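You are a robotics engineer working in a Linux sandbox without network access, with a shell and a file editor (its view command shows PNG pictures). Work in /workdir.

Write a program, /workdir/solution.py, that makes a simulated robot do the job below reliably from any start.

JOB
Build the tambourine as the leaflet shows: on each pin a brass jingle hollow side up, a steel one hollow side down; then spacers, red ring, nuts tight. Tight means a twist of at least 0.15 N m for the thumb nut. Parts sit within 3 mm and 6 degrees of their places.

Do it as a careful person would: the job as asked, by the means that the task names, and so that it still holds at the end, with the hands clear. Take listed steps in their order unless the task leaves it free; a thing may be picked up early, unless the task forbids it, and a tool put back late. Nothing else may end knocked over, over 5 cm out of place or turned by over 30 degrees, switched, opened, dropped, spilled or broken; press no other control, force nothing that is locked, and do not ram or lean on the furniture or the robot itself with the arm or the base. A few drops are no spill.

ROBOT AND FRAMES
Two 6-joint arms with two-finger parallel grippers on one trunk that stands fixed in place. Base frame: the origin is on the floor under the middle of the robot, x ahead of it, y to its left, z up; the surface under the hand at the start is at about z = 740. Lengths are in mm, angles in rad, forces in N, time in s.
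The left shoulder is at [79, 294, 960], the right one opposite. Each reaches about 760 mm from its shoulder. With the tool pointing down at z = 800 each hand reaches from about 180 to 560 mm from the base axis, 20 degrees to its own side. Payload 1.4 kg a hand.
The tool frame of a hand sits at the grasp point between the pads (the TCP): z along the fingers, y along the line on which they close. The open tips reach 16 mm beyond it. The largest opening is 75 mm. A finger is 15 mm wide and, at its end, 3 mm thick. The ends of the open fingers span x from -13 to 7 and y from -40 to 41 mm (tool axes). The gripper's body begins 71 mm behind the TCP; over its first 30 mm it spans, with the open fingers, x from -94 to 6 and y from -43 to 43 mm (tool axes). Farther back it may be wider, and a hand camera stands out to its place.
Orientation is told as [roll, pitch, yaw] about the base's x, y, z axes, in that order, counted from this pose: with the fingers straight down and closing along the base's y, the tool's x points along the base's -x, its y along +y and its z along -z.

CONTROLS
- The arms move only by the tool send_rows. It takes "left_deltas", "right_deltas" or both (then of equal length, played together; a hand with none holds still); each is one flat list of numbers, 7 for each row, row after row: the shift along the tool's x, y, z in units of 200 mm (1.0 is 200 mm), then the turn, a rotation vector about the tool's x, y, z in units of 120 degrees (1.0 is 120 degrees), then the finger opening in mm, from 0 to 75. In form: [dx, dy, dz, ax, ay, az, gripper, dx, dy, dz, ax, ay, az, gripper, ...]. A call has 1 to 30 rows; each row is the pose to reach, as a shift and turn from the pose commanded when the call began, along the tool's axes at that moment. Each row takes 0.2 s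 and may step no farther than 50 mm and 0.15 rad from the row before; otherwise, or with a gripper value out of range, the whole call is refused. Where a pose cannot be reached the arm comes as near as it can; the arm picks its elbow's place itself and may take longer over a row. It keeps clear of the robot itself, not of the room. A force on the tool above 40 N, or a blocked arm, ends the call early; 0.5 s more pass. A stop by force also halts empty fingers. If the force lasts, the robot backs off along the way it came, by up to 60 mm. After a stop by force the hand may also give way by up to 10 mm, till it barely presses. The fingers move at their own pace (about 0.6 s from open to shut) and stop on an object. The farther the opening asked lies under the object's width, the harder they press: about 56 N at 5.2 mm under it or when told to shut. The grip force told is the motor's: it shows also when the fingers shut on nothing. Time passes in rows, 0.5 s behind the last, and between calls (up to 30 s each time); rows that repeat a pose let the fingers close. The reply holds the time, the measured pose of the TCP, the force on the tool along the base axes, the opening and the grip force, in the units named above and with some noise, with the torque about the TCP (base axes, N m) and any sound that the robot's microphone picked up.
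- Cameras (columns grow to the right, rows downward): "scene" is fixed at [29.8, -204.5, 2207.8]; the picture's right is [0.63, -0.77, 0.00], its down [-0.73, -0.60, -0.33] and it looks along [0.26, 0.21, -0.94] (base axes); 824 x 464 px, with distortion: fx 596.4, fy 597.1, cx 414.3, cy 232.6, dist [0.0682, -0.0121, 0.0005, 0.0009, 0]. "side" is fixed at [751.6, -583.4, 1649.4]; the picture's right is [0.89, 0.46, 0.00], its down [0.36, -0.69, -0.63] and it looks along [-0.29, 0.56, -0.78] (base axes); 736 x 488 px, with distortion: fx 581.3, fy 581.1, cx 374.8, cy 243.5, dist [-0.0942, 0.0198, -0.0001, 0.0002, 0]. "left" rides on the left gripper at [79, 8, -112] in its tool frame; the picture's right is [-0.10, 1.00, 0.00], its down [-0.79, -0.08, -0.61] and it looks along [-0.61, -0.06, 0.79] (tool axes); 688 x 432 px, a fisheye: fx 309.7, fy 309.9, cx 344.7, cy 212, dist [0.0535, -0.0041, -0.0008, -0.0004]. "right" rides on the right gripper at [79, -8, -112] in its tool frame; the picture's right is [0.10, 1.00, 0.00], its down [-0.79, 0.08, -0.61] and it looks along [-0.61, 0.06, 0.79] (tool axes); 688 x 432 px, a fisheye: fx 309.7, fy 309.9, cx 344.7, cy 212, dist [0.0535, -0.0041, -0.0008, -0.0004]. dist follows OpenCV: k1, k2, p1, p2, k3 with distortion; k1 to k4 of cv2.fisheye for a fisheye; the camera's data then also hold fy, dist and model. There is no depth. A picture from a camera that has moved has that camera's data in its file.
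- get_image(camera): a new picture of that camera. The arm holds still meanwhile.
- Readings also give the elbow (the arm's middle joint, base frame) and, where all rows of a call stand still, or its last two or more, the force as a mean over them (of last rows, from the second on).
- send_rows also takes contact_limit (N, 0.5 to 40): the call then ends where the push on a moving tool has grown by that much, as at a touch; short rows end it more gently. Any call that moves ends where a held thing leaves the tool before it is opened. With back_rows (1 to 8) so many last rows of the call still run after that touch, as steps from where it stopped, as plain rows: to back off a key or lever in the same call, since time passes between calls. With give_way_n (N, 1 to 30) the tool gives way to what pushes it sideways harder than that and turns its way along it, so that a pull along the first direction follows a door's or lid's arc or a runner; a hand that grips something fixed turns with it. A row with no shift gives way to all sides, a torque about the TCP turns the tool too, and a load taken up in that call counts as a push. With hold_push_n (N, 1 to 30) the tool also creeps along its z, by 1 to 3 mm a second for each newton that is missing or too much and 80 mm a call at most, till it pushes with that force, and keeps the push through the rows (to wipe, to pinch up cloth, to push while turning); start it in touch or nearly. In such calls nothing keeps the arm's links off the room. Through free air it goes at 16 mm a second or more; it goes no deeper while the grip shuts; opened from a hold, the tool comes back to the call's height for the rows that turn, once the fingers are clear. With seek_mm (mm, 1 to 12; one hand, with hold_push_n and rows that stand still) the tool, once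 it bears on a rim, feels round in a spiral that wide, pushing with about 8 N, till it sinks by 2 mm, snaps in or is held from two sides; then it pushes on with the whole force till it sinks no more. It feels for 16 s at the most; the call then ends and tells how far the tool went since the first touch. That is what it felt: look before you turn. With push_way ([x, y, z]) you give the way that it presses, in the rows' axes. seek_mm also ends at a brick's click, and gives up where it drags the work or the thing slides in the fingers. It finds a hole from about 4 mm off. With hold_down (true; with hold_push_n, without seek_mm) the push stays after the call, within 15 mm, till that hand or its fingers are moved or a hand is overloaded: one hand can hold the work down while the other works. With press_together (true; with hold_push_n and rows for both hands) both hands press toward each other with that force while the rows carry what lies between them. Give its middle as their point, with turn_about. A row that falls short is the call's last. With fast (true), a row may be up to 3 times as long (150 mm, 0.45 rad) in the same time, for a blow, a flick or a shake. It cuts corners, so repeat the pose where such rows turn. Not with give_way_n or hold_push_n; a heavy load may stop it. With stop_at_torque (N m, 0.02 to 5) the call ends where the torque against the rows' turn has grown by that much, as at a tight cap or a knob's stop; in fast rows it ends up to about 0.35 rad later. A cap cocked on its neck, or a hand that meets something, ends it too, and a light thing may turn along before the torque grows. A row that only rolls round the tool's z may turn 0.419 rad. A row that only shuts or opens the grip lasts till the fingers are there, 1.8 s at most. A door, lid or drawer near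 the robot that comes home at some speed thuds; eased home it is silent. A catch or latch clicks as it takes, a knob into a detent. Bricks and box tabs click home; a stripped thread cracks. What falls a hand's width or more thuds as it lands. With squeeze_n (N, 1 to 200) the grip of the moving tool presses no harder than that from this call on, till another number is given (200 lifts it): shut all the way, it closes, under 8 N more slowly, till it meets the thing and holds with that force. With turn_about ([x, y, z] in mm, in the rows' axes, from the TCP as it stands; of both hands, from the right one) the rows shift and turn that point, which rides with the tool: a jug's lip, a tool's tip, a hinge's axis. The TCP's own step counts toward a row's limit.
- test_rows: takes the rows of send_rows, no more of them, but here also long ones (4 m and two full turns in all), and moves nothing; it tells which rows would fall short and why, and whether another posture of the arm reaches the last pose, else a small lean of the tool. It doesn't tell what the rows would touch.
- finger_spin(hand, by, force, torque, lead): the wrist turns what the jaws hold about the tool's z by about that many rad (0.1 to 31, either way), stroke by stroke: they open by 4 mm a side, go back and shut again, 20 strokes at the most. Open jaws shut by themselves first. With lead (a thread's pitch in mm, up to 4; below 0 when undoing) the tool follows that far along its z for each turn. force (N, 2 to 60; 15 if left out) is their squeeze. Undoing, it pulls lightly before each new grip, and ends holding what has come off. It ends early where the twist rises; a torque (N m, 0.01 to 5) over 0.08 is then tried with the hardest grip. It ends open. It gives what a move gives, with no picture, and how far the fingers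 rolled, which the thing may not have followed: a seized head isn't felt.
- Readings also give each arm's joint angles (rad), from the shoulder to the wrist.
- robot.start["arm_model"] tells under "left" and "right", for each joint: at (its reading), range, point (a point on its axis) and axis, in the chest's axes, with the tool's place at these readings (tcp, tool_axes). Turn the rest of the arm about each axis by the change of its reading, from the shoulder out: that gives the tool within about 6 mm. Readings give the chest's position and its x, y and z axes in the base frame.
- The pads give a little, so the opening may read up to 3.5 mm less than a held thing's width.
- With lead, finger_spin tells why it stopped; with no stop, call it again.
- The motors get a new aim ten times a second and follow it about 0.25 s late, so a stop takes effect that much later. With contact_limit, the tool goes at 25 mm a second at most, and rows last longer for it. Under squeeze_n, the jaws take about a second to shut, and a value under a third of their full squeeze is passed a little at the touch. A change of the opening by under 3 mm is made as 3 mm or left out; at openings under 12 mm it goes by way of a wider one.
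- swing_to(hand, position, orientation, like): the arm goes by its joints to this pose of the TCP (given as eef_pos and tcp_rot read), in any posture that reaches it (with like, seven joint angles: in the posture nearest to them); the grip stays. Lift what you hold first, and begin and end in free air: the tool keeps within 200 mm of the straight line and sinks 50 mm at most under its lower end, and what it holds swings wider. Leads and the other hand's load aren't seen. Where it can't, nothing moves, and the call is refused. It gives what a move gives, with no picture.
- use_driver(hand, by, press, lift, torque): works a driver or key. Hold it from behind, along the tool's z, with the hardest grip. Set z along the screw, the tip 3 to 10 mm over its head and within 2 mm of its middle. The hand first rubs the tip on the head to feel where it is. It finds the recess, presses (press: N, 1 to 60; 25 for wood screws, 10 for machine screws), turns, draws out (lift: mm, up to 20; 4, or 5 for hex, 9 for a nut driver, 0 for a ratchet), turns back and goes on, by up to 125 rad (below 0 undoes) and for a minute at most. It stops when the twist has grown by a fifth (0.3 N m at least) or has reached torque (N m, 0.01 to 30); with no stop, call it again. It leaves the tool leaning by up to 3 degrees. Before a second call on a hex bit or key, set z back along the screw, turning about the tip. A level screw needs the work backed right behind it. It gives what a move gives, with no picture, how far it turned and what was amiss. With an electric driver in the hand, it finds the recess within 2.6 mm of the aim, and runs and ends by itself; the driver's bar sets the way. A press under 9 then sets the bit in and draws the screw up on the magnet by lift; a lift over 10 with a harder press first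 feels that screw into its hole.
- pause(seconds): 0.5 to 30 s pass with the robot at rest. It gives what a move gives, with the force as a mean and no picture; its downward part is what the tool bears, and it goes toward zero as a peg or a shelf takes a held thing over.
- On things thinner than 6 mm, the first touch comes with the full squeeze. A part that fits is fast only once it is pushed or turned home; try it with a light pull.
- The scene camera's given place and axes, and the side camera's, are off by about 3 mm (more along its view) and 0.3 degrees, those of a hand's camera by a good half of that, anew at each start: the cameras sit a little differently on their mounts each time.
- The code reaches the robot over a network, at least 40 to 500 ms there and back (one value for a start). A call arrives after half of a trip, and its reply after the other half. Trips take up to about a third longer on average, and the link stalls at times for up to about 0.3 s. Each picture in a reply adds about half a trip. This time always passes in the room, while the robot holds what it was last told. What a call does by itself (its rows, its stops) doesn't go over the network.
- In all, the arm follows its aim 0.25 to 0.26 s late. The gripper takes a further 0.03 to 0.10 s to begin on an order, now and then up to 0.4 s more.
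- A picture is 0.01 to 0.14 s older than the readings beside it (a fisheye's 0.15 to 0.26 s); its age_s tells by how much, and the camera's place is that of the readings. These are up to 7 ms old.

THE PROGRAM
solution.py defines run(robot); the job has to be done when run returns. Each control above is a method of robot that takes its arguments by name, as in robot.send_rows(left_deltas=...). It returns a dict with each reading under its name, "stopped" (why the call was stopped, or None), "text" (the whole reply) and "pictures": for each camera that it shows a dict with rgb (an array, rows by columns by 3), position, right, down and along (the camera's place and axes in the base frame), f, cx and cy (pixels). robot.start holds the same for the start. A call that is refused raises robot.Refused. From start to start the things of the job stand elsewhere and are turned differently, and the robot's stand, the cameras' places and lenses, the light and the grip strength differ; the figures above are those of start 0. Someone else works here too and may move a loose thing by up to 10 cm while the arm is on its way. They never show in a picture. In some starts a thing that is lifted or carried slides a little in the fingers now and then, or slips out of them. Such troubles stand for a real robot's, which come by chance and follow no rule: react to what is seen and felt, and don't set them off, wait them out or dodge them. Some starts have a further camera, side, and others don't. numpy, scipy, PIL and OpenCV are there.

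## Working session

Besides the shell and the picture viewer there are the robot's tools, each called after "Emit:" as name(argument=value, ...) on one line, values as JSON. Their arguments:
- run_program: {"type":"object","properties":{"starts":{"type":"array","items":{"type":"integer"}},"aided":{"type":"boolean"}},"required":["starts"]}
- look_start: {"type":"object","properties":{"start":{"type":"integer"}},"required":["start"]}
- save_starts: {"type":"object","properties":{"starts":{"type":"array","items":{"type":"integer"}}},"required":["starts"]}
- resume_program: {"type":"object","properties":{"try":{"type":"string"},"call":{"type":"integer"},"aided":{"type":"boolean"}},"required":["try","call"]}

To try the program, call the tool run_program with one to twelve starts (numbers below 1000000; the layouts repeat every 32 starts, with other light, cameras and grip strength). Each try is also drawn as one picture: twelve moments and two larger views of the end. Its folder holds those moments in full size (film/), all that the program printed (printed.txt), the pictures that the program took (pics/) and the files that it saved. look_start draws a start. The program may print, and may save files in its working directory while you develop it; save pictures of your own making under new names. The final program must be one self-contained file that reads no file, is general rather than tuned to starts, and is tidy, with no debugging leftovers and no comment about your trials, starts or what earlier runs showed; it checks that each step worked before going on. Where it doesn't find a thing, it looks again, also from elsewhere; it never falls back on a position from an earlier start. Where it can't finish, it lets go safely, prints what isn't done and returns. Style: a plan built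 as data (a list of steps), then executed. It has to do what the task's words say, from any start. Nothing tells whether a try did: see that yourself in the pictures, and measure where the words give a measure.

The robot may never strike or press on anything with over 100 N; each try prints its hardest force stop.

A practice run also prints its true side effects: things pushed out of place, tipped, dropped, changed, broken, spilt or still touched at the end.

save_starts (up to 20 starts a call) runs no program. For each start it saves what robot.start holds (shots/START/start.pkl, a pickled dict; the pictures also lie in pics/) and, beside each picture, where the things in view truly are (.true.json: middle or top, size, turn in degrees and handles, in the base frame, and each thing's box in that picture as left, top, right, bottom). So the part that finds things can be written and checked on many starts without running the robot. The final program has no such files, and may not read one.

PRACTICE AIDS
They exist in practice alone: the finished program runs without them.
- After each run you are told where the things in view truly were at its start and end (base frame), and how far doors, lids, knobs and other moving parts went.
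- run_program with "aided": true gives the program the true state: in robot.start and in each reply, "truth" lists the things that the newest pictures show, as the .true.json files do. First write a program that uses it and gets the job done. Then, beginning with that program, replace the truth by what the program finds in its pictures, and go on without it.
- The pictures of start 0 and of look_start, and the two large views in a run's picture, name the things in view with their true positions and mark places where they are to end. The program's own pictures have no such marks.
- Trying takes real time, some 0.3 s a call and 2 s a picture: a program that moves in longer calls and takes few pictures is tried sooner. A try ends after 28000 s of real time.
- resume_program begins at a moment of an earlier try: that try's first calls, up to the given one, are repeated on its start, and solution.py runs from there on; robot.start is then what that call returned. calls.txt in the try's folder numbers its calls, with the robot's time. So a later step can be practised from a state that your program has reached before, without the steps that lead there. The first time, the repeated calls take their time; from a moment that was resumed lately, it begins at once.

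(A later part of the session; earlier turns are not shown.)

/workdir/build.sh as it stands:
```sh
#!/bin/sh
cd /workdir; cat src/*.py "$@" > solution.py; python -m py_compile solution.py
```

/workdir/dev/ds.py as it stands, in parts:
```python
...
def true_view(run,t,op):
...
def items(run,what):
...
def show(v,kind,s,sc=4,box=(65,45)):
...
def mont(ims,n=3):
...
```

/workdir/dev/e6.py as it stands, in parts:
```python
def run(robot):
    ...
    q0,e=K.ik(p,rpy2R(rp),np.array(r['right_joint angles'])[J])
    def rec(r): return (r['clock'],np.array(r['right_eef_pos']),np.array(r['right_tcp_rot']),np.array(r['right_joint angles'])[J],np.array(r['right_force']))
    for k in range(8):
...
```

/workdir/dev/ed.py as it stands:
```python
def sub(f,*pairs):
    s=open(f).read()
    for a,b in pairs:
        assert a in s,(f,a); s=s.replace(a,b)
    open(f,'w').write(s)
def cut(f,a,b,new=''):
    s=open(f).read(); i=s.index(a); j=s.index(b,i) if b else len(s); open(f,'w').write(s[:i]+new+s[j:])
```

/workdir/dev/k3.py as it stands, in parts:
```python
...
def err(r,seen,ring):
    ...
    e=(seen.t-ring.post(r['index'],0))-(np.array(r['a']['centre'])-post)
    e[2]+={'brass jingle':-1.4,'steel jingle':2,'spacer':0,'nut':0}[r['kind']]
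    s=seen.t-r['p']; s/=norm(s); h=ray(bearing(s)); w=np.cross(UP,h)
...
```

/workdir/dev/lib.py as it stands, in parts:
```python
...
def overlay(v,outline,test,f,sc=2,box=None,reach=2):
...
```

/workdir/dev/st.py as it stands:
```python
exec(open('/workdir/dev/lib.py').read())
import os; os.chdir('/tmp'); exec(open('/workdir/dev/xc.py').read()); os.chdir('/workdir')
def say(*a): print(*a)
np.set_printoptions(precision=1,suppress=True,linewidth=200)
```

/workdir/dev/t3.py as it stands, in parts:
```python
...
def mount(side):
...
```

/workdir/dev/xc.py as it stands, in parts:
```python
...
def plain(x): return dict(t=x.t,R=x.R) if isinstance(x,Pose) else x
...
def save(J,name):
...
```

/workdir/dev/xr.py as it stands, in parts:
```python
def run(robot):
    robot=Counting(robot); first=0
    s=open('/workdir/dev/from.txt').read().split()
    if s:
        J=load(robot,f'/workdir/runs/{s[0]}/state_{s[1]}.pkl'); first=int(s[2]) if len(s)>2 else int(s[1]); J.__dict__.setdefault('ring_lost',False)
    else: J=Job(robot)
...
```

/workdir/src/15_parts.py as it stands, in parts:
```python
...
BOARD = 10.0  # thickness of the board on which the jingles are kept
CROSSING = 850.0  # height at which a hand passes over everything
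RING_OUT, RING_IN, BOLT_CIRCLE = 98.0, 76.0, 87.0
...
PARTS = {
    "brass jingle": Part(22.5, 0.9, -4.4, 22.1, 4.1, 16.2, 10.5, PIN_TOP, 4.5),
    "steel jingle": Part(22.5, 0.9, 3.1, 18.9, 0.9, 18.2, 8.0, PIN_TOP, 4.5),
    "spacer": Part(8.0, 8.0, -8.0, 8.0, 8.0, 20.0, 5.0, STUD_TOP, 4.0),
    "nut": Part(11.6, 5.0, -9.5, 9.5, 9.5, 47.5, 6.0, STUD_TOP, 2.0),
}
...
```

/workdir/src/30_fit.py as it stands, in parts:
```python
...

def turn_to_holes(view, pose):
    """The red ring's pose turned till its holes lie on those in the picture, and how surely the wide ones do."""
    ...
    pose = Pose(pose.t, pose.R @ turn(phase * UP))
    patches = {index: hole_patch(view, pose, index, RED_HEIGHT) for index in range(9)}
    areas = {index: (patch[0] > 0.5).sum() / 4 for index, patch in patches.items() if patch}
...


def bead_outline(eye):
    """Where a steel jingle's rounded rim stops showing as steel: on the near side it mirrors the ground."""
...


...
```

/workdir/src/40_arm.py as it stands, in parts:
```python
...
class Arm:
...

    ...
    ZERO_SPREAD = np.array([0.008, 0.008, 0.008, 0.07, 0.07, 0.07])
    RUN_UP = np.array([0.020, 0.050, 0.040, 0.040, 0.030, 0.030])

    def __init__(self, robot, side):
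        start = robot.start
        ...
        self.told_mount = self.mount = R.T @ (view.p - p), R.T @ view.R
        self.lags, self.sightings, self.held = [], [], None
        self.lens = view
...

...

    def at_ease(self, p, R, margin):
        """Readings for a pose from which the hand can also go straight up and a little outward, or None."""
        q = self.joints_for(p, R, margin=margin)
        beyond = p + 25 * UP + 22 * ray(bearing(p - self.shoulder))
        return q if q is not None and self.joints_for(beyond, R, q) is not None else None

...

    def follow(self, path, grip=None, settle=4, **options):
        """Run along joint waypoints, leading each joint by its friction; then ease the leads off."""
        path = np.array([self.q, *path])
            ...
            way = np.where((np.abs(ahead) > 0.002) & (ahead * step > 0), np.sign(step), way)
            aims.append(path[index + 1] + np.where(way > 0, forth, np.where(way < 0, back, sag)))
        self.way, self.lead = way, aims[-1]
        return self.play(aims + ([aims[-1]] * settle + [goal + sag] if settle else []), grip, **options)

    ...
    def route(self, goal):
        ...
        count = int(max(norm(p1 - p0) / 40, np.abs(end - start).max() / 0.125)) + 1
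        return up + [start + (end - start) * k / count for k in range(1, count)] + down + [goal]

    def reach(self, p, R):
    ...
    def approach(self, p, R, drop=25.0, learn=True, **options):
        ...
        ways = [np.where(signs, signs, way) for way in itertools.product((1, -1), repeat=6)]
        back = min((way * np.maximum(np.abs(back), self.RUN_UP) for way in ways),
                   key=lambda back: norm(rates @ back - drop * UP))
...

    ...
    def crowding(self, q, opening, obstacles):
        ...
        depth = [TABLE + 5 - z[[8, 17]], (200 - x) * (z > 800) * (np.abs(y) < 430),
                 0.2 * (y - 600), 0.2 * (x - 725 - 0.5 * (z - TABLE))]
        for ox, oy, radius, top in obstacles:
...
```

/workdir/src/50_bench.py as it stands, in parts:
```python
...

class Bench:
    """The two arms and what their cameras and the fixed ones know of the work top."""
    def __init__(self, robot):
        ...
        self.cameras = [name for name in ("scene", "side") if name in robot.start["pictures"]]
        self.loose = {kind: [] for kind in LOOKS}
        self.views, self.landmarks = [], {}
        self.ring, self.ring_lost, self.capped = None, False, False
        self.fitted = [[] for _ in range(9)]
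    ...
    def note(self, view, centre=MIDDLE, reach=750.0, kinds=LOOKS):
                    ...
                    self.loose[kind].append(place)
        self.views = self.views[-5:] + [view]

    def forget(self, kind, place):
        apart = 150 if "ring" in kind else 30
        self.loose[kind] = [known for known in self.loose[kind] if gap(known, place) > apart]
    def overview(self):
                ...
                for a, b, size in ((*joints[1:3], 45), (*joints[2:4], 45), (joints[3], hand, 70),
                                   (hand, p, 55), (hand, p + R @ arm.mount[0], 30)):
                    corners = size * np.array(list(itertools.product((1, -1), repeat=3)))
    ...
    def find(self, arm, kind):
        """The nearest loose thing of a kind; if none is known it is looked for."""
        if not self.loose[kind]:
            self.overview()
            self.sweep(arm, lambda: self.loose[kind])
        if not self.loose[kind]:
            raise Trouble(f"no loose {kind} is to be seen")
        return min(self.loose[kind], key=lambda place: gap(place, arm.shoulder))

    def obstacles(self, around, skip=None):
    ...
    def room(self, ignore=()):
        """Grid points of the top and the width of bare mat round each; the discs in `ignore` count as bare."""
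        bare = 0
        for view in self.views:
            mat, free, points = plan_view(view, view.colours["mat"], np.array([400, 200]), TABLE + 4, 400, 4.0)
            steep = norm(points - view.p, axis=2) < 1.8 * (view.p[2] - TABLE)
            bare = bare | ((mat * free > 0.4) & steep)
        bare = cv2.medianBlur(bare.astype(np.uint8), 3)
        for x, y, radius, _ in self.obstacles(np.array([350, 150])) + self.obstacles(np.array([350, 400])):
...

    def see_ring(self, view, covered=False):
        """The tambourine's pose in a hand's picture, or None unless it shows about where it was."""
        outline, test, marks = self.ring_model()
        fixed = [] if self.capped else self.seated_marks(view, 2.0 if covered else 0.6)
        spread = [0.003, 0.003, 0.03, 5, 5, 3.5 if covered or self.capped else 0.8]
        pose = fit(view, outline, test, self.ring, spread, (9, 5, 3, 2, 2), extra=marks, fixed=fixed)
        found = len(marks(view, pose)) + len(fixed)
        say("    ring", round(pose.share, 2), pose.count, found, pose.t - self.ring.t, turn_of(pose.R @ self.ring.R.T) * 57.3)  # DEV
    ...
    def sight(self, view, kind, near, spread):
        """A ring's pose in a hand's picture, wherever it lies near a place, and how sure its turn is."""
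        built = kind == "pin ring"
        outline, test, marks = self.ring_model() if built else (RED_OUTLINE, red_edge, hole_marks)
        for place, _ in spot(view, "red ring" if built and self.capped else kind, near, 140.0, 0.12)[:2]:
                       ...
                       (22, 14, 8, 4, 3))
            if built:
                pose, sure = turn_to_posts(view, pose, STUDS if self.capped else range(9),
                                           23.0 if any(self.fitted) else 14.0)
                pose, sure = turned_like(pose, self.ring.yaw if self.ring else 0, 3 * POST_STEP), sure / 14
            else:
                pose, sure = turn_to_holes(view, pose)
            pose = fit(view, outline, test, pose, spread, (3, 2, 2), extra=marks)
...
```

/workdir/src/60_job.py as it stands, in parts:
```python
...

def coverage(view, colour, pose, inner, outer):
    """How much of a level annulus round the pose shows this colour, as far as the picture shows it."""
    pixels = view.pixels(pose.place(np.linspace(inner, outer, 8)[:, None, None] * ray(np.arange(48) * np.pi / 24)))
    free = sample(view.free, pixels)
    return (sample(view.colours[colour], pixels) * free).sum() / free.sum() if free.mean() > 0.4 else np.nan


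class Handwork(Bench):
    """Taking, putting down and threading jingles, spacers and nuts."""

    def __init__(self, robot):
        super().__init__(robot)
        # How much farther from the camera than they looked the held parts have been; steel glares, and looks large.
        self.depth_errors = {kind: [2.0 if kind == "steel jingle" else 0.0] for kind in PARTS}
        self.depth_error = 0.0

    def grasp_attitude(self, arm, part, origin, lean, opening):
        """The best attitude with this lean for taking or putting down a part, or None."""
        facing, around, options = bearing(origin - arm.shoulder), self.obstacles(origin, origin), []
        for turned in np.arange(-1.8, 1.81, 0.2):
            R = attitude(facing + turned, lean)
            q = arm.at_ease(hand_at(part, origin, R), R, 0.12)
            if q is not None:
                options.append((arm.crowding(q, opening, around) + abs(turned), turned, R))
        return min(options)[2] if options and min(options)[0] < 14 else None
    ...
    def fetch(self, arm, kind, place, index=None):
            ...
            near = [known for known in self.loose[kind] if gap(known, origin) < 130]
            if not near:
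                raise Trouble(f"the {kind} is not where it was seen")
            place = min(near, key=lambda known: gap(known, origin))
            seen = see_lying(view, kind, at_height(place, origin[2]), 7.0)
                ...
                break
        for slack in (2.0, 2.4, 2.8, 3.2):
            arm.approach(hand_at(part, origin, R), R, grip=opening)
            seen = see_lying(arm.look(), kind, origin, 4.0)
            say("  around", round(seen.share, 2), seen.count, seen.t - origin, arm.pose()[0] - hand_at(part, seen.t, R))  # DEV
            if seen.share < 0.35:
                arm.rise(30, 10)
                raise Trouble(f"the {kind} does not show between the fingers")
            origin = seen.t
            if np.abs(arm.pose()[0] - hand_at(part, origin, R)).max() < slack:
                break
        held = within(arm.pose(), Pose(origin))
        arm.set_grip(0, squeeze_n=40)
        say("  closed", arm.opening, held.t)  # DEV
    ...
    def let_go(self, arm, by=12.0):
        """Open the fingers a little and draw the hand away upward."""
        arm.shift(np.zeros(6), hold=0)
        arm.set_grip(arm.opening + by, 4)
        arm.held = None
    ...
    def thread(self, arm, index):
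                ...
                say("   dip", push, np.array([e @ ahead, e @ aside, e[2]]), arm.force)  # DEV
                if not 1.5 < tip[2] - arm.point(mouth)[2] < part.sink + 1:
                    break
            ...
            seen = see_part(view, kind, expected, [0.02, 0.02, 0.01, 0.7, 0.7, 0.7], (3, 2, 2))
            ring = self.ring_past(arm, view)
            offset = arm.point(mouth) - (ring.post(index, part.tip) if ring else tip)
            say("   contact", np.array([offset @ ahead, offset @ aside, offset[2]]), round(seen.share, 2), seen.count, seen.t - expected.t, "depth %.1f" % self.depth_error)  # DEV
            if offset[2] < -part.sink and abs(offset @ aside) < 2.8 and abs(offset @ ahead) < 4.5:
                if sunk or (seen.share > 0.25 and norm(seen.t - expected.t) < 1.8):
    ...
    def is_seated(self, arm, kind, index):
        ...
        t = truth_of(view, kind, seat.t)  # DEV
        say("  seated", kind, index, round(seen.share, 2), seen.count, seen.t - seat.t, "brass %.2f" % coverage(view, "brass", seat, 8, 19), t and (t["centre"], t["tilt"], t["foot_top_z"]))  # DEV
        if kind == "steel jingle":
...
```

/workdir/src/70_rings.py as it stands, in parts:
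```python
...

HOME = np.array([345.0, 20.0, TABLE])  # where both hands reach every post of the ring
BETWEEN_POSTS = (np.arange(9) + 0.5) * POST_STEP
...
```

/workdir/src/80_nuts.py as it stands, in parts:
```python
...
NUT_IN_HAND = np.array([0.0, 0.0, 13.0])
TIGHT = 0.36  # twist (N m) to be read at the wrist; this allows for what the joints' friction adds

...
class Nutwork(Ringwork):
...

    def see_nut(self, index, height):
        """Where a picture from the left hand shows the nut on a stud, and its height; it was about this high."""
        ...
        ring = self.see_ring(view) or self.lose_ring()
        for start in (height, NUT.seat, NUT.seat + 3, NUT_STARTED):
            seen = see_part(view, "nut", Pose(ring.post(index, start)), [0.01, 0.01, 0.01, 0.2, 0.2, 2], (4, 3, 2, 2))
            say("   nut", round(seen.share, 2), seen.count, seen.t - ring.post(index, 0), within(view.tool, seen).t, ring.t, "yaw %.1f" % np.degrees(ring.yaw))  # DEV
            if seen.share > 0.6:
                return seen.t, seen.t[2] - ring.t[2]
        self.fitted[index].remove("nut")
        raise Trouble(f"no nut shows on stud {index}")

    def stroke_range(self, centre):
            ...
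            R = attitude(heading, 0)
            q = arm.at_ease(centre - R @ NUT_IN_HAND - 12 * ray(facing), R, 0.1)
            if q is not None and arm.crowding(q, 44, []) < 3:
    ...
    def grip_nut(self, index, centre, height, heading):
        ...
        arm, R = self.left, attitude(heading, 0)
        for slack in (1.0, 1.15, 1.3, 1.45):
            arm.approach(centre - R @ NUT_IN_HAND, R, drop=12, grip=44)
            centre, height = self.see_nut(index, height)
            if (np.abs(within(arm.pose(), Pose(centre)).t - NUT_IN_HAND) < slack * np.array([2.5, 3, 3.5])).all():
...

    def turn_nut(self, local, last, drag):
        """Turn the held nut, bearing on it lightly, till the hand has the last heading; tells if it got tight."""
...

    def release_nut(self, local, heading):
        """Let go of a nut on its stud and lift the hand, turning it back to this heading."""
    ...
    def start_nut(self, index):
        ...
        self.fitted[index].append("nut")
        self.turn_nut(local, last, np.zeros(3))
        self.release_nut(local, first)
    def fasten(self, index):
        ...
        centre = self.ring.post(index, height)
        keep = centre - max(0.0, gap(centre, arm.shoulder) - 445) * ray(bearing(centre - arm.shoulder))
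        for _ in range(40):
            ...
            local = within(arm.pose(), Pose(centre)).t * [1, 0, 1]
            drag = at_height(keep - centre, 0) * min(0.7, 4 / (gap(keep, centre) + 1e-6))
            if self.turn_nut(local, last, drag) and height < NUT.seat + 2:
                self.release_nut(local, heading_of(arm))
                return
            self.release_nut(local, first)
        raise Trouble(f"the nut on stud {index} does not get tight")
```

```bash
cd /workdir && cat > /tmp/e.py <<'E'
exec(open('dev/ed.py').read())
sub('src/15_parts.py',
("CROSSING = 850.0  # height at which a hand passes over everything","CROSSING = 832.0  # height at which a hand passes over everything\nNEAREST_WALL = 630.0  # the wall on the left is at least so far off"))
sub('src/40_arm.py',
("    RUN_UP = np.array([0.020, 0.050, 0.040, 0.040, 0.030, 0.030])\n",
 "    RUN_UP = np.array([0.020, 0.050, 0.040, 0.040, 0.030, 0.030])\n    STIFFNESS = np.array([80, 80, 80, 10, 10, 10]) * 1000.0  # N mm for each radian short of the aim\n"),
("self.lags, self.sightings, self.held = [], [], None","self.lags, self.sightings, self.held, self.wall = [], [], None, NEAREST_WALL"),
('''    def at_ease(self, p, R, margin):''','''    def at_ease(self, p, R, margin, outward=22.0):'''),
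("beyond = p + 25 * UP + 22 * ray(bearing(p - self.shoulder))","beyond = p + 25 * UP + outward * ray(bearing(p - self.shoulder))"),
('''    def follow(self, path, grip=None, settle=4, **options):
        """Run along joint waypoints, leading each joint by its friction; then ease the leads off."""''',
'''    def follow(self, path, grip=None, settle=4, press=0.0, **options):
        """Run along joint waypoints, leading each joint by its friction and by what it takes to press down (N).

        After `settle` more rows the leads are eased off.
        """'''),
("aims.append(path[index + 1] + np.where(way > 0, forth, np.where(way < 0, back, sag)))",
 "aims.append(path[index + 1] + np.where(way > 0, forth, np.where(way < 0, back, sag))\n                        - press * self.rates(path[index + 1])[2] / self.STIFFNESS)"),
('''        return up + [start + (end - start) * k / count for k in range(1, count)] + down + [goal]
''','''        across = [start + (end - start) * k / count for k in range(1, count)]
        heights = np.linspace(self.pose(start)[0][2], self.pose(end)[0][2], count + 1)[1:]
        across = [q + SHOULDER * (z - self.pose(q)[0][2]) / self.rates(q)[2, 1] for q, z in zip(across, heights)]
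        return up + across + down + [goal]
'''),
("back = min((way * np.maximum(np.abs(back), self.RUN_UP) for way in ways),","back = min((way * np.clip(np.abs(back), self.RUN_UP, 1.5 * self.RUN_UP) for way in ways),"),
("                 0.2 * (y - 600), 0.2 * (x - 725 - 0.5 * (z - TABLE))]","                 2 * (y - self.wall + 18), 0.2 * (x - 725 - 0.5 * (z - TABLE))]"),
)
sub('src/50_bench.py',
('''        self.loose = {kind: [] for kind in LOOKS}
        self.views, self.landmarks = [], {}''','''        self.loose = {kind: [] for kind in LOOKS}
        self.mirages = {kind: [] for kind in LOOKS}  # where a thing seemed to lie, but a closer look found none
        self.views, self.landmarks = [], {}'''),
('''        self.views = self.views[-5:] + [view]
''','''        self.views = self.views[-5:] + [view]
        mat, points = bare_mat(view)
        self.left.wall = points[0, mat.sum(0) > 25, 1].max(initial=self.left.wall)
'''),
('''(hand, p, 55), (hand, p + R @ arm.mount[0], 30)):''','''(hand, p, 55), (hand, hand - 70 * R[:, 0], 70), (hand, p + R @ arm.mount[0], 35)):'''),
('''        if not self.loose[kind]:
            self.overview()
            self.sweep(arm, lambda: self.loose[kind])
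        if not self.loose[kind]:
            raise Trouble(f"no loose {kind} is to be seen")
        return min(self.loose[kind], key=lambda place: gap(place, arm.shoulder))
''','''        def likely():
            return [place for place in self.loose[kind] if all(gap(place, one) > 25 for one in self.mirages[kind])]

        if not likely():
            self.overview()
            self.sweep(arm, likely)
        if not self.loose[kind]:
            raise Trouble(f"no loose {kind} is to be seen")
        return min(likely() or self.loose[kind], key=lambda place: gap(place, arm.shoulder))
'''),
('''        bare = 0
        for view in self.views:
            mat, free, points = plan_view(view, view.colours["mat"], np.array([400, 200]), TABLE + 4, 400, 4.0)
            steep = norm(points - view.p, axis=2) < 1.8 * (view.p[2] - TABLE)
            bare = bare | ((mat * free > 0.4) & steep)
''','''        bare = 0
        for view in self.views:
            mat, points = bare_mat(view)
            bare = bare | mat
'''),
('''class Bench:''','''def bare_mat(view):
    """Where on a grid over the top the picture shows bare mat from well above, and the grid's points."""
    mat, free, points = plan_view(view, view.colours["mat"], np.array([400, 200]), TABLE + 2, 680, 4.0)
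    return (mat * free > 0.4) & (norm(points - view.p, axis=2) < 1.8 * (view.p[2] - TABLE)), points


class Bench:'''),
('''        fixed = [] if self.capped else self.seated_marks(view, 2.0 if covered else 0.6)
        spread = [0.003, 0.003, 0.03, 5, 5, 3.5 if covered or self.capped else 0.8]
        pose = fit(view, outline, test, self.ring, spread, (9, 5, 3, 2, 2), extra=marks, fixed=fixed)
''','''        fixed = [] if self.capped else self.seated_marks(view, 2.0 if covered else 1.2)
        spread = np.array([0.003, 0.003, 0.03, 5, 5, 3.5 if covered or self.capped else 2.2])
        start = adjust(view, *join(*fixed), self.ring, self.ring, spread, 1.5)[0] if len(fixed) > 1 else None
        pose = fit(view, outline, test, self.ring, spread, (6 if start else 9, 5, 3, 2, 2), start, marks, fixed)
'''),
('''            if built:
                pose, sure = turn_to_posts(view, pose, STUDS if self.capped else range(9),
''','''            if built and nuts:
                pose, sure = turn_to_nuts(view, pose, nuts, self.ring.yaw)
            elif built:
                pose, sure = turn_to_posts(view, pose, STUDS if self.capped else range(9),
'''),
('''        built = kind == "pin ring"
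''','''        built, nuts = kind == "pin ring", [index for index in STUDS if "nut" in self.fitted[index]]
'''),
)
sub('src/30_fit.py',
('''def bead_outline(eye):''','''def coverage(view, colour, pose, inner, outer):
    """How much of a level annulus round the pose shows this colour, as far as the picture shows it."""
    pixels = view.pixels(pose.place(np.linspace(inner, outer, 8)[:, None, None] * ray(np.arange(48) * np.pi / 24)))
    free = sample(view.free, pixels)
    return (sample(view.colours[colour], pixels) * free).sum() / free.sum() if free.mean() > 0.4 else np.nan


def turn_to_nuts(view, pose, studs, yaw):
    """The pose turned, from about this yaw, till the nuts on these studs lie on those in the picture; how surely."""
    turns = np.radians(np.arange(-180, 180))
    pose = Pose(pose.t, pose.R @ turn((yaw - pose.yaw) * UP))
    dark = np.nan_to_num([coverage(view, "dark", Pose(pose.place(BOLT_CIRCLE * ray(angle) + (STUD_TOP + 3) * UP)), 2, 13)
                          for angle in turns])
    score = sum(np.roll(dark, -40 * index) for index in studs)
    best = (score - 0.1 * np.abs(turns)).argmax()
    return Pose(pose.t, pose.R @ turn(turns[best] * UP)), 3 * (score[best] - np.percentile(score, 75))


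def bead_outline(eye):'''))
cut('src/60_job.py','def coverage(','class Handwork')
sub('src/60_job.py',
('[2.0 if kind == "steel jingle"','[2.8 if kind == "steel jingle"'),
('''            ring = self.ring_past(arm, view)
            offset = arm.point(mouth) - (ring.post(index, part.tip) if ring else tip)
''','''            offset = arm.point(mouth) - tip
'''),
('''            if offset[2] < -part.sink and abs(offset @ aside) < 2.8 and abs(offset @ ahead) < 4.5:''',
 '''            if kind == "nut" and offset[2] < -7.5:
                self.lose_ring()
            if offset[2] < -part.sink and norm(offset[:2]) < 7:'''),
("if not 1.5 < tip[2] - arm.point(mouth)[2] < part.sink + 1:","if not 1.5 < tip[2] - arm.point(mouth)[2] < part.sink + 0.8:"),
)
sub('src/15_parts.py',("10.5, PIN_TOP, 4.5)","10.5, PIN_TOP, 5.0)"),("8.0, PIN_TOP, 4.5)","8.0, PIN_TOP, 5.0)"),("5.0, STUD_TOP, 4.0)","5.0, STUD_TOP, 4.5)"),("6.0, STUD_TOP, 2.0)","6.0, STUD_TOP, 2.6)"))
E
python /tmp/e.py && ./build.sh && cat > dev/k6.py <<'E'
exec(open('/workdir/dev/ds.py').read())
run='031_start4'; v=true_view(run,1020,44); ring=Pose([338.2,35.2,739.3],turn(np.radians(15.4)*UP)); ims=[]
for h,tl in ((53.8,.01),(53.8,.1),(56,.15),(58,.15)):
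    s=see_part(v,'nut',Pose(ring.post(0,h)),[tl,tl,.01,.2+10*tl,.2+10*tl,2],(7,5,4,3,2,2)); print(s.share,s.t-ring.post(0,0),s.R[:,2]*57,coverage(v,'dark',Pose(ring.post(0,55)),3,9)); ims.append(show(v,'nut',s,4,(50,40)))
mont(ims,4)
run='031_start103'; J=load(None,f'runs/{run}/state_22.pkl')
for l in open(f'runs/{run}/log.txt'):
    if 'sight' in l and float(l.split()[0])>1700:
        print(l[:-1]); v=true_view(run,float(l.split()[0]),75); J.sight(v,'pin ring',J.ring.t,ROUGH)
E
python dev/k6.py
```

```text
0.16304347826086957 [ 0.3 -0.2 51.7] [ 0.  0. 57.] 0.9739879
0.967391304347826 [ 1.8 -2.1 52.1] [ 0.1 -0.3 57. ] 0.9739879
0.9456521739130435 [ 1.7 -2.2 52.4] [ 0.9  0.1 57. ] 0.9739879
0.9347826086956522 [ 1.7 -2.4 52.7] [ 1.2  0.7 57. ] 0.9739879
1823   sight pin ring 0.89 249 1.6 [312.8  -9.5 740.4] [-0.1 -0.1] 51.4
  sight pin ring 0.93 261 3.1 [313.9 -10.1 740.3] [ 0.2 -0.2] -33.2
1829   sight pin ring 0.85 194 1.0 [311.8  -9.5 740.1] [-0.2 -0.3] 11.0
  sight pin ring 0.89 216 3.0 [313.9  -9.4 740.1] [ 0.3 -0.2] -28.6
1839   sight pin ring 0.85 223 0.9 [312.5  -9.9 739.7] [ 0. -0.] 11.3
  sight pin ring 0.95 223 5.1 [311.8  -9.7 739.7] [-0. -0.] -28.7
1846   sight pin ring 0.89 285 0.8 [311.9 -11.  740.7] [-0. -0.] 51.3
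  sight pin ring 0.93 295 2.7 [313.  -11.4 739.6] [0.1 0. ] -28.7
1851   sight pin ring 0.95 267 1.1 [310.9  -9.7 740.2] [0.1 0. ] -28.5
  sight pin ring 0.96 271 5.2 [312.9 -10.3 739.9] [ 0.2 -0. ] -28.5
1856   sight pin ring 0.85 233 0.9 [311.7 -10.  740.4] [-0.2 -0.1] 51.5
  sight pin ring 0.96 237 5.2 [312.1 -10.6 739.9] [-0.  -0.2] -28.6
1861   sight pin ring 0.86 199 1.5 [312.2  -9.7 739.7] [ 0.1 -0.2] 51.5
  sight pin ring 0.93 222 2.6 [313.3 -10.3 739.5] [ 0.2 -0.2] -28.6
```

View /tmp/a.png

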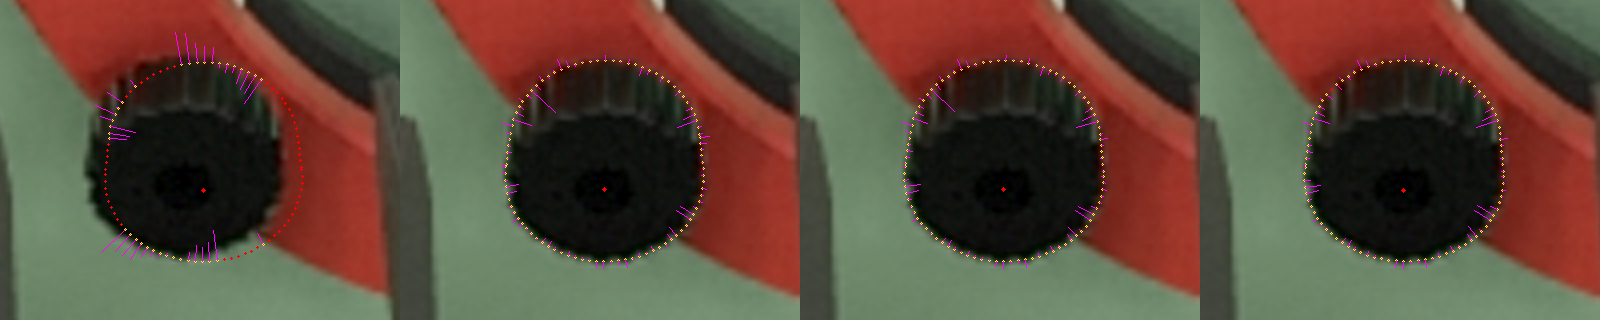

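```bash
cd /workdir && cat > dev/k7.py <<'E'
exec(open('/workdir/dev/ds.py').read())
ims=[]
for run,st,t,op,ring in (('031_start4',20,1020,44,Pose([339.4,31.5,740],turn(np.radians(15.4)*UP))),('031_start103',22,1823,75,Pose([313.9,-10.1,740],turn(np.radians(-33.2)*UP)))):
    J=load(None,f'runs/{run}/state_{st}.pkl'); J.ring=ring
    if st==20: J.fitted[0].append('nut')
    v=true_view(run,t,op); p=J.see_ring(v); o,te,m=J.ring_model(); im=overlay(v,o,te,p,2)
    for k in range(9): dot(im,v,p.post(k,47 if k in STUDS else 38),2)
    for mk in m(v,p): cv2.circle(im,tuple((mk[1][0]*2+.5).astype(int).tolist()),3,(255,0,0),1)
    ims.append(im[:700,200:1200])
cv2.imwrite('/tmp/a.png',np.hstack(ims))
E
python dev/k7.py
```

```text
    ring 0.95 194 3 [-0.5  4.1 -1. ] [0.  0.  0.1]
    ring 0.93 263 0 [0.  0.  0.4] [ 0.  -0.1 -0. ]Traceback (most recent call last):
  File "/workdir/dev/k7.py", line 6, in <module>
    v=true_view(run,t,op); p=J.see_ring(v); o,te,m=J.ring_model(); im=overlay(v,o,te,p,2)
                                                                      ~~~~~~~^^^^^^^^^^^^
  File "<string>", line 13, in overlay
AttributeError: 'NoneType' object has no attribute 't'
```

View /tmp/a.png

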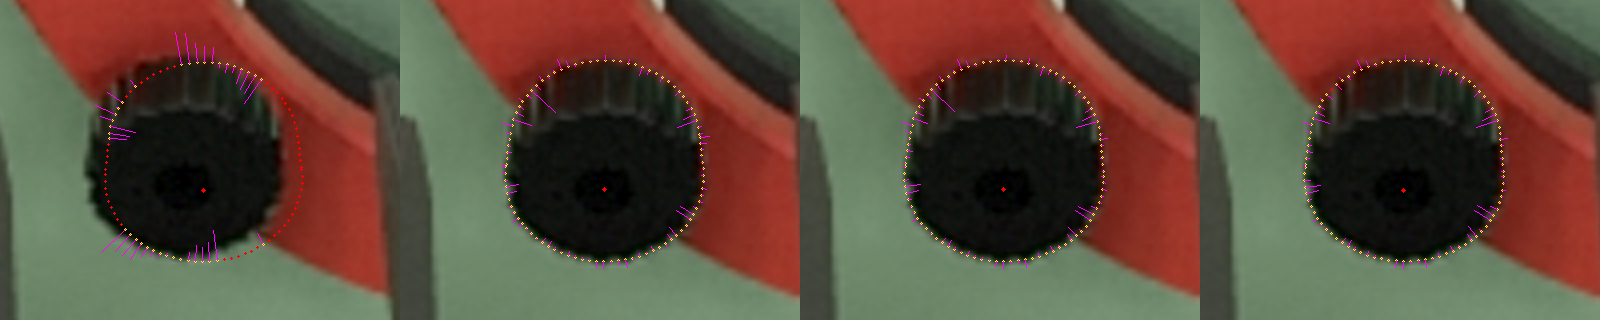

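```bash
cd /workdir && cat > /tmp/e.py <<'E'
exec(open('dev/ed.py').read())
cut('src/30_fit.py','def turn_to_holes(','    patches = {index','''def turn_to_holes(view, pose, top=RED_HEIGHT, holes=range(9)):
    """The red ring's pose turned, by half a step at most, till its holes lie on those in the picture."""
    angles = np.arange(720) * np.pi / 360
    pixels = view.pixels(pose.place(np.array([r * ray(angles) + top * UP for r in (85.5, 86.2, 87, 87.8, 88.5)])))
    colour = sample(view.image, pixels).mean(0)
    red = colour[:, 0] - colour[:, 1]
    face = np.minimum(np.roll(red, 8), np.roll(red, -8))
    dark = (1 - red / np.maximum(face, 10)).clip(0, 1) * (face > 15)
    dark *= np.min([np.roll(sample(view.free, pixels).min(0), shift) for shift in (-8, 0, 8)], axis=0) > 0.99
    folded = np.roll(dark, 40).reshape(9, 80)[list(holes)].sum(0)
    phase = (np.convolve(folded, [1, 2, 3, 2, 1], "same").argmax() - 40) * np.pi / 360
    return Pose(pose.t, pose.R @ turn(phase * UP))


def turn_to_wide_holes(view, pose):
    """The red ring's pose turned till its wide holes lie on those in the picture, and how surely they do."""
    pose = turn_to_holes(view, pose)
''')
sub('src/50_bench.py',("pose, sure = turn_to_holes(view, pose)","pose, sure = turn_to_wide_holes(view, pose)"),
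('''        start = adjust(view, *join(*fixed), self.ring, self.ring, spread, 1.5)[0] if len(fixed) > 1 else None
        pose = fit(view, outline, test, self.ring, spread, (6 if start else 9, 5, 3, 2, 2), start, marks, fixed)
''','''        start = adjust(view, *join(*fixed), self.ring, self.ring, spread, 1.5)[0] if len(fixed) > 1 else None
        if self.capped:
            start = self.turn_to_pins(view, fit(view, outline, test, self.ring, spread, (20, 12, 6, 3)))
        pose = fit(view, outline, test, start if self.capped else self.ring, spread,
                   (6 if start else 9, 5, 3, 2, 2), start, marks, fixed)
'''),
('''    def see_ring(self, view, covered=False):''','''    @staticmethod
    def turn_to_pins(view, pose):
        return turn_to_holes(view, pose, RED_SEAT + RED_HEIGHT, PINS)

    def see_ring(self, view, covered=False):'''),
('''                pose, sure = turn_to_nuts(view, pose, nuts, self.ring.yaw)
''','''                pose, sure = turn_to_nuts(view, pose, nuts, self.ring.yaw)
                pose = self.turn_to_pins(view, pose)
'''))
sub('dev/k7.py',("p=J.see_ring(v);","p=J.see_ring(v) or J.ring;"))
E
python /tmp/e.py; python dev/k7.py; python dev/k6.py | tail -14 | grep -v '^1'
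```

```text
    ring 0.93 192 3 [-0.5  4.3 -1.1] [-0.   0.1 -1.6]
    ring 0.95 270 4 [-0.  -0.   0.4] [ 0.1 -0.1  4.5]
  sight pin ring 0.95 270 3.1 [313.9 -10.1 740.4] [ 0.2 -0.2] -28.7
  sight pin ring 0.89 212 3.0 [313.9  -9.4 740.1] [ 0.3 -0.2] -28.7
  sight pin ring 0.95 223 5.1 [311.8  -9.7 739.7] [-0. -0.] -28.7
  sight pin ring 0.93 295 2.7 [313.  -11.4 739.6] [0.1 0. ] -28.7
  sight pin ring 0.96 271 5.2 [312.9 -10.3 739.9] [ 0.2 -0. ] -28.5
  sight pin ring 0.96 237 5.2 [312.1 -10.6 739.9] [-0.  -0.2] -28.6
  sight pin ring 0.93 223 2.6 [313.3 -10.3 739.5] [ 0.3 -0.2] -28.6
```

```bash
cd /workdir && python dev/k7.py >/dev/null; cp /tmp/a.png /tmp/b.png
```

```text
(no output)
```

View /tmp/b.png

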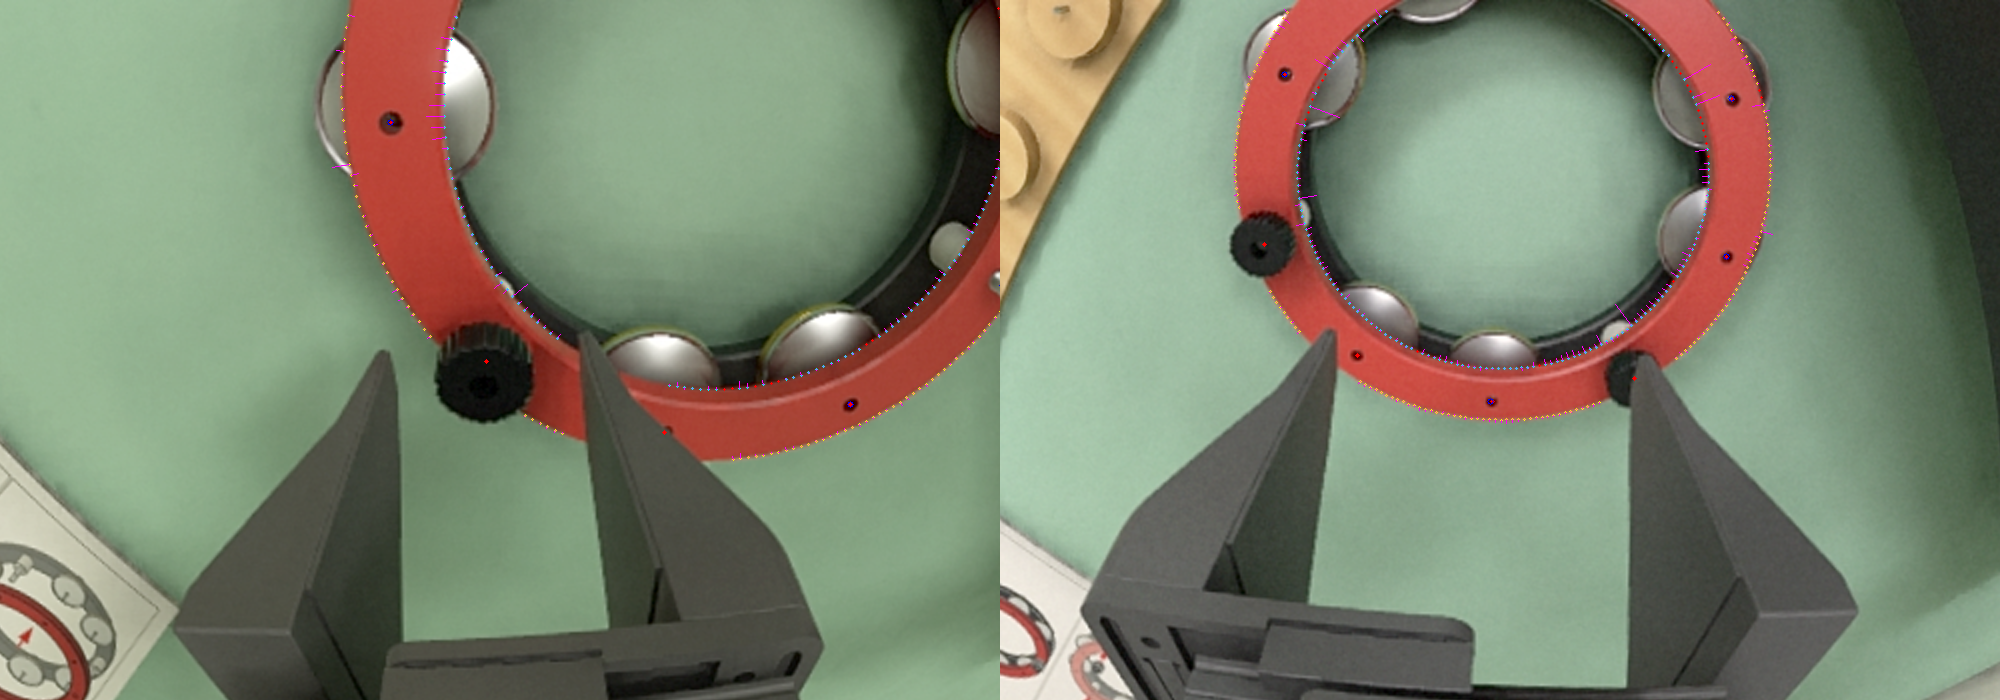

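```bash
cd /workdir && cat > /tmp/e.py <<'E'
exec(open('dev/ed.py').read())
f='src/80_nuts.py'
sub(f,("TIGHT = 0.36  #","TIGHT = 0.33  #"),
('''        for start in (height, NUT.seat, NUT.seat + 3, NUT_STARTED):
            seen = see_part(view, "nut", Pose(ring.post(index, start)), [0.01, 0.01, 0.01, 0.2, 0.2, 2], (4, 3, 2, 2))
''','''        for start, loose in itertools.product((height, NUT.seat, NUT.seat + 3, NUT_STARTED + 3), (False, True)):
            seen = see_part(view, "nut", Pose(ring.post(index, start)), *(
                ([0.1, 0.1, 0.01, 1, 1, 2], WIDE) if loose else ([0.01, 0.01, 0.01, 0.2, 0.2, 2], (4, 3, 2, 2))))
'''),
('''        self.fitted[index].remove("nut")
''','''        if not coverage(view, "dark", Pose(ring.post(index, STUD_TOP + 6)), 4, 9) > 0.6:
            self.fitted[index].remove("nut")
'''),
('''            q = arm.at_ease(centre - R @ NUT_IN_HAND - 12 * ray(facing), R, 0.1)''','''            q = arm.at_ease(centre - R @ NUT_IN_HAND, R, 0.07, 6)'''),
('''        for slack in (1.0, 1.15, 1.3, 1.45):
            arm.approach(centre - R @ NUT_IN_HAND, R, drop=12, grip=44)
''','''        for slack in (1.0, 1.1, 1.2, 1.3, 1.4, 1.5):
            arm.approach(centre - R @ NUT_IN_HAND, R, drop=12, grip=44)
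'''))
cut(f,'    def turn_nut(','    def release_nut(','''    def turn_nut(self, local, last, press, drag=0.0):
        """Turn the held nut, bearing on it, till the hand has the last heading; tells if it met resistance."""
        arm = self.left
        path = arm.circle(arm.point(local), clockwise(heading_of(arm), last), drag - UP)
        arm.follow([arm.q] * 2, settle=0, press=press)
        stopped = not path or arm.follow(path, settle=0, press=press, stop_at_torque=0.14)["stopped"]
        say("   stroke", len(path), press, drag, arm.force, arm.torque * 100, bool(stopped))  # DEV
        return stopped

    def tighten(self, local, last):
        """Turn the held nut on in small steps, pressing so that the tambourine stays; tells if it got tight."""
        arm, twists = self.left, [0.0]
        for q in arm.circle(arm.point(local), max(clockwise(heading_of(arm), last), 0), np.zeros(3), 0.1):
            arm.follow([q], settle=0, press=14)
            arm.play([arm.aim] * 3)
            twists.append(arm.torque[2])
            say("   twist %.2f %.0f" % (twists[-1], 1000 * (arm.q - q)[5]), arm.force, arm.point(local) - arm.point(local, q))  # DEV
            if np.mean(twists[-2:]) > TIGHT:
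                return True
            if sum(twist > 0.2 for twist in twists) > 5:
                return np.median(twists[-4:]) > 0.8 * TIGHT
        return False

''')
sub(f,('''        arm.shift(np.zeros(6), hold=0)
        arm.set_grip(44, 3)''','''        arm.shift(np.zeros(6), hold=1)
        arm.set_grip(44, 3)'''),
("        self.turn_nut(local, last, np.zeros(3))","        self.turn_nut(local, last, 6)"),
('''            if self.turn_nut(local, last, drag) and height < NUT.seat + 2:
                self.release_nut(local, heading_of(arm))
                return
''','''            if height < NUT.seat + 1:
                tight = (index in self.tight or self.turn_nut(local, last, 10)) and self.tighten(local, last)
                if tight:
                    self.tight.add(index)
                    return self.release_nut(local, heading_of(arm))
            elif height < NUT_STARTED - 1.5:
                self.turn_nut(local, last, 1.5, drag)
            else:
                self.turn_nut(local, last, 6)
'''),
("drag = at_height(keep - centre, 0) * min(0.7, 4 / (gap(keep, centre) + 1e-6))","drag = at_height(keep - centre, 0) * min(0.7, 8 / (gap(keep, centre) + 1e-6))"),
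("gap(centre, arm.shoulder) - 445)","gap(centre, arm.shoulder) - 430)"),
('''    def see_nut(self''','''    def __init__(self, robot):
        super().__init__(robot)
        self.tight = set()

    def see_nut(self'''))
sub('src/70_rings.py',("HOME = np.array([345.0, 20.0, TABLE])","HOME = np.array([343.0, 38.0, TABLE])"))
f='src/60_job.py'
sub(f,('''            q = arm.at_ease(hand_at(part, origin, R), R, 0.12)
            if q is not None:
''','''            q = arm.at_ease(hand_at(part, origin, R), R, 0.12)
            if q is not None and q[2] > 1.0 - lean:  # a stretched elbow lands badly; leaning spares it
'''),
('''        for slack in (2.0, 2.4, 2.8, 3.2):
            arm.approach(hand_at(part, origin, R), R, grip=opening)
''','''        bias = np.zeros(3)
        for slack in (2.0, 2.3, 2.6, 2.9, 3.2, 3.5):
            arm.approach(hand_at(part, origin, R) - bias, R, grip=opening)
            bias = 0.5 * (arm.pose()[0] - hand_at(part, origin, R) + bias) * (slack > 2)
'''),
('''                break
        held = within(arm.pose(), Pose(origin))''','''                break
        else:
            raise Trouble(f"the fingers do not come to rest round the {kind}")
        held = within(arm.pose(), Pose(origin))'''),
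('''            if not near:
                raise''','''            if not near:
                self.mirages[kind].append(place)
                raise'''),
('''            if seen.share < 0.35:
                arm.rise(30, 10)
''','''            if seen.share < 0.35:
                self.mirages[kind].append(place)
                arm.rise(30, 10)
'''))
sub('dev/xr.py',("J.__dict__.setdefault('ring_lost',False)","upgrade(J)"))
open('dev/xc.py','a').write('''def upgrade(J):
    for k,v in dict(ring_lost=False,tight=set(),mirages={k:[] for k in LOOKS},unsure=set()).items(): J.__dict__.setdefault(k,v)
    for a in(J.left,J.right): a.__dict__.setdefault('wall',NEAREST_WALL)
    return J
''')
E
python /tmp/e.py && ./build.sh && cat > dev/k8.py <<'E'
exec(open('/workdir/dev/st.py').read())
def say(*a): pass
class Rb: pass
for d in sorted(glob.glob('shots/*'),key=lambda d:int(d.split('/')[1])):
    rb=Rb(); rb.start=s=pickle.load(open(d+'/start.pkl','rb')); J=Job(rb)
    for c in J.cameras: J.note(View(s['pictures'][c]))
    out=[]
    for k in('nut','spacer'):
        for p in J.loose[k]:
            if p[1]>J.left.wall-130 or gap(p,J.left.shoulder)>640:
                R=J.least_lean(J.left,k,p); out.append(f"{k[0]}({p[0]:.0f},{p[1]:.0f})"+('NONE' if R is None else '%.2f/%.0f'%(lean_of(R),np.degrees(bearing(-R[:,0])))))
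    print(d[6:],J.left.wall,*out,end=' | ')
E
python dev/k8.py
```

```text
0 740.0 n(366,614)0.00/46 | 1 640.0 | 2 788.0 | 3 692.0 | 4 684.0 | 5 644.0 | 6 740.0 n(205,-387)NONE s(721,58)NONE | 7 696.0 s(610,-50)0.78/-32 | 8 692.0 | 9 684.0 | 10 796.0 | 11 636.0 | 12 640.0 s(610,-73)0.84/-34 | 13 840.0 | 14 732.0 | 15 692.0 | 16 792.0 | 17 684.0 | 18 740.0 | 19 744.0 s(661,20)0.84/-25 | 20 736.0 s(614,608)0.72/29 | 21 640.0 n(648,-82)NONE n(671,19)0.84/-25 | 22 630.0 | 23 640.0 | 24 688.0 | 25 736.0 | 26 796.0 n(730,586)NONE s(712,204)0.78/-8 | 27 744.0 | 28 784.0 | 29 840.0 | 30 684.0 s(509,554)0.24/30 | 31 684.0 | 
```

```bash
cd /workdir && cat > dev/y1.py <<'E'
class Dropping(Counting):
    at=None
    def send_rows(s,**k):
        CALLS[0]+=1
        if s.at is not None:
            key=[n for n in k if n.endswith('_deltas')][0]; D=np.reshape(k[key],(-1,7)); n=max(1,int(s.at*(len(D)-8))); D=D[:n+3].copy(); D[n:,6]=s.op; k[key]=D.ravel().tolist(); s.at=None
            r=s.r.send_rows(**k); r=dict(r); r['stopped']='the held thing left the tool'; return r
        return s.r.send_rows(**k)
def peeks(J,arm,place):
    facing=bearing(place-arm.shoulder); out=[]
    for turned in (0.8,-0.8,0):
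        for lean,t in itertools.product(LEANS,(turned,turned*.6,turned*.3)):
            R=attitude(facing+t,lean); p=at_height(place,TABLE+62)-R@PAD; q=arm.at_ease(p,R,.1,8)
            if q is not None and arm.crowding(q,75,[])<5: out.append((p,R)); break
    return out
def run(robot):
    rng=np.random.default_rng(int(abs(robot.start['left_eef_pos'][0]*10+robot.start['right_eef_pos'][1]*77)))
    robot=Dropping(robot); J=Job(robot)
    for step in PLAN[:4]:
        if not perform(J,step): return
    save(J,'home'); D=[]
    for kind in ['brass jingle','steel jingle']*3+['spacer','nut']*2:
        try:
            index=int(rng.choice(PINS if 'jingle' in kind else STUDS))
            if kind=='nut': arm=J.left; J.fetch(arm,kind,J.find(arm,kind))
            else: arm=J.take_for(kind,index)
            robot.at=rng.uniform(); robot.op=2*PARTS[kind].radius+12
            try: J.hover(arm,index)
            except Trouble as e: say('T',e)
            at=arm.pose()[0]; robot.at=None; J.stand_back()
            known={k:list(v) for k,v in J.loose.items()}
            J.overview()
            new=[p for p in J.loose[kind] if all(gap(p,o)>18 for o in known[kind]+[d['place'] for d in D if d['kind']==kind])]
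            place=min(new,key=lambda p:gap(p,at)) if new else at_height(at,TABLE)
            r=robot.get_image(camera='scene'); T=[t for t in r['truth'] if t['name']==kind and not('jingle' in kind and t['tilt']==0 and abs(t['centre'][2]-761)<2)]
            T=[t for t in T if all(d['t'] is None or gap(t['centre'],d['t']['centre'])>8 for d in D)]
            t=min(T,key=lambda t:gap(t['centre'],at)) if T and 'jingle' in kind else None
            say('DROP',kind,at,place,bool(new),t and (t['centre'],t['tilt'],t['foot_top_z']))
            if t: place=at_height(t['centre'],TABLE)
            arm=min((J.left,J.right),key=lambda a:gap(a.shoulder,place)); vs=[]
            for p,R in peeks(J,arm,place):
                arm.approach(p,R,grip=75); v=arm.look(); vs.append(dict(call=CALLS[0],p=v.p,R=v.R,tool=v.tool,opening=75,truth=v.truth))
            D.append(dict(kind=kind,at=at,place=place,t=t,views=vs,found=bool(new),ring=plain(J.ring),scene=r['truth'])); pickle.dump(D,open('drops.pkl','wb'))
            J.loose=known
        except (Trouble,robot.Refused) as e:
            say('TROUBLE',e); robot.at=None
            try: J.stand_back()
            except Trouble: pass
    save(J,'end')
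E
./build.sh dev/xc.py dev/y1.py
```

```text
(no output)
```

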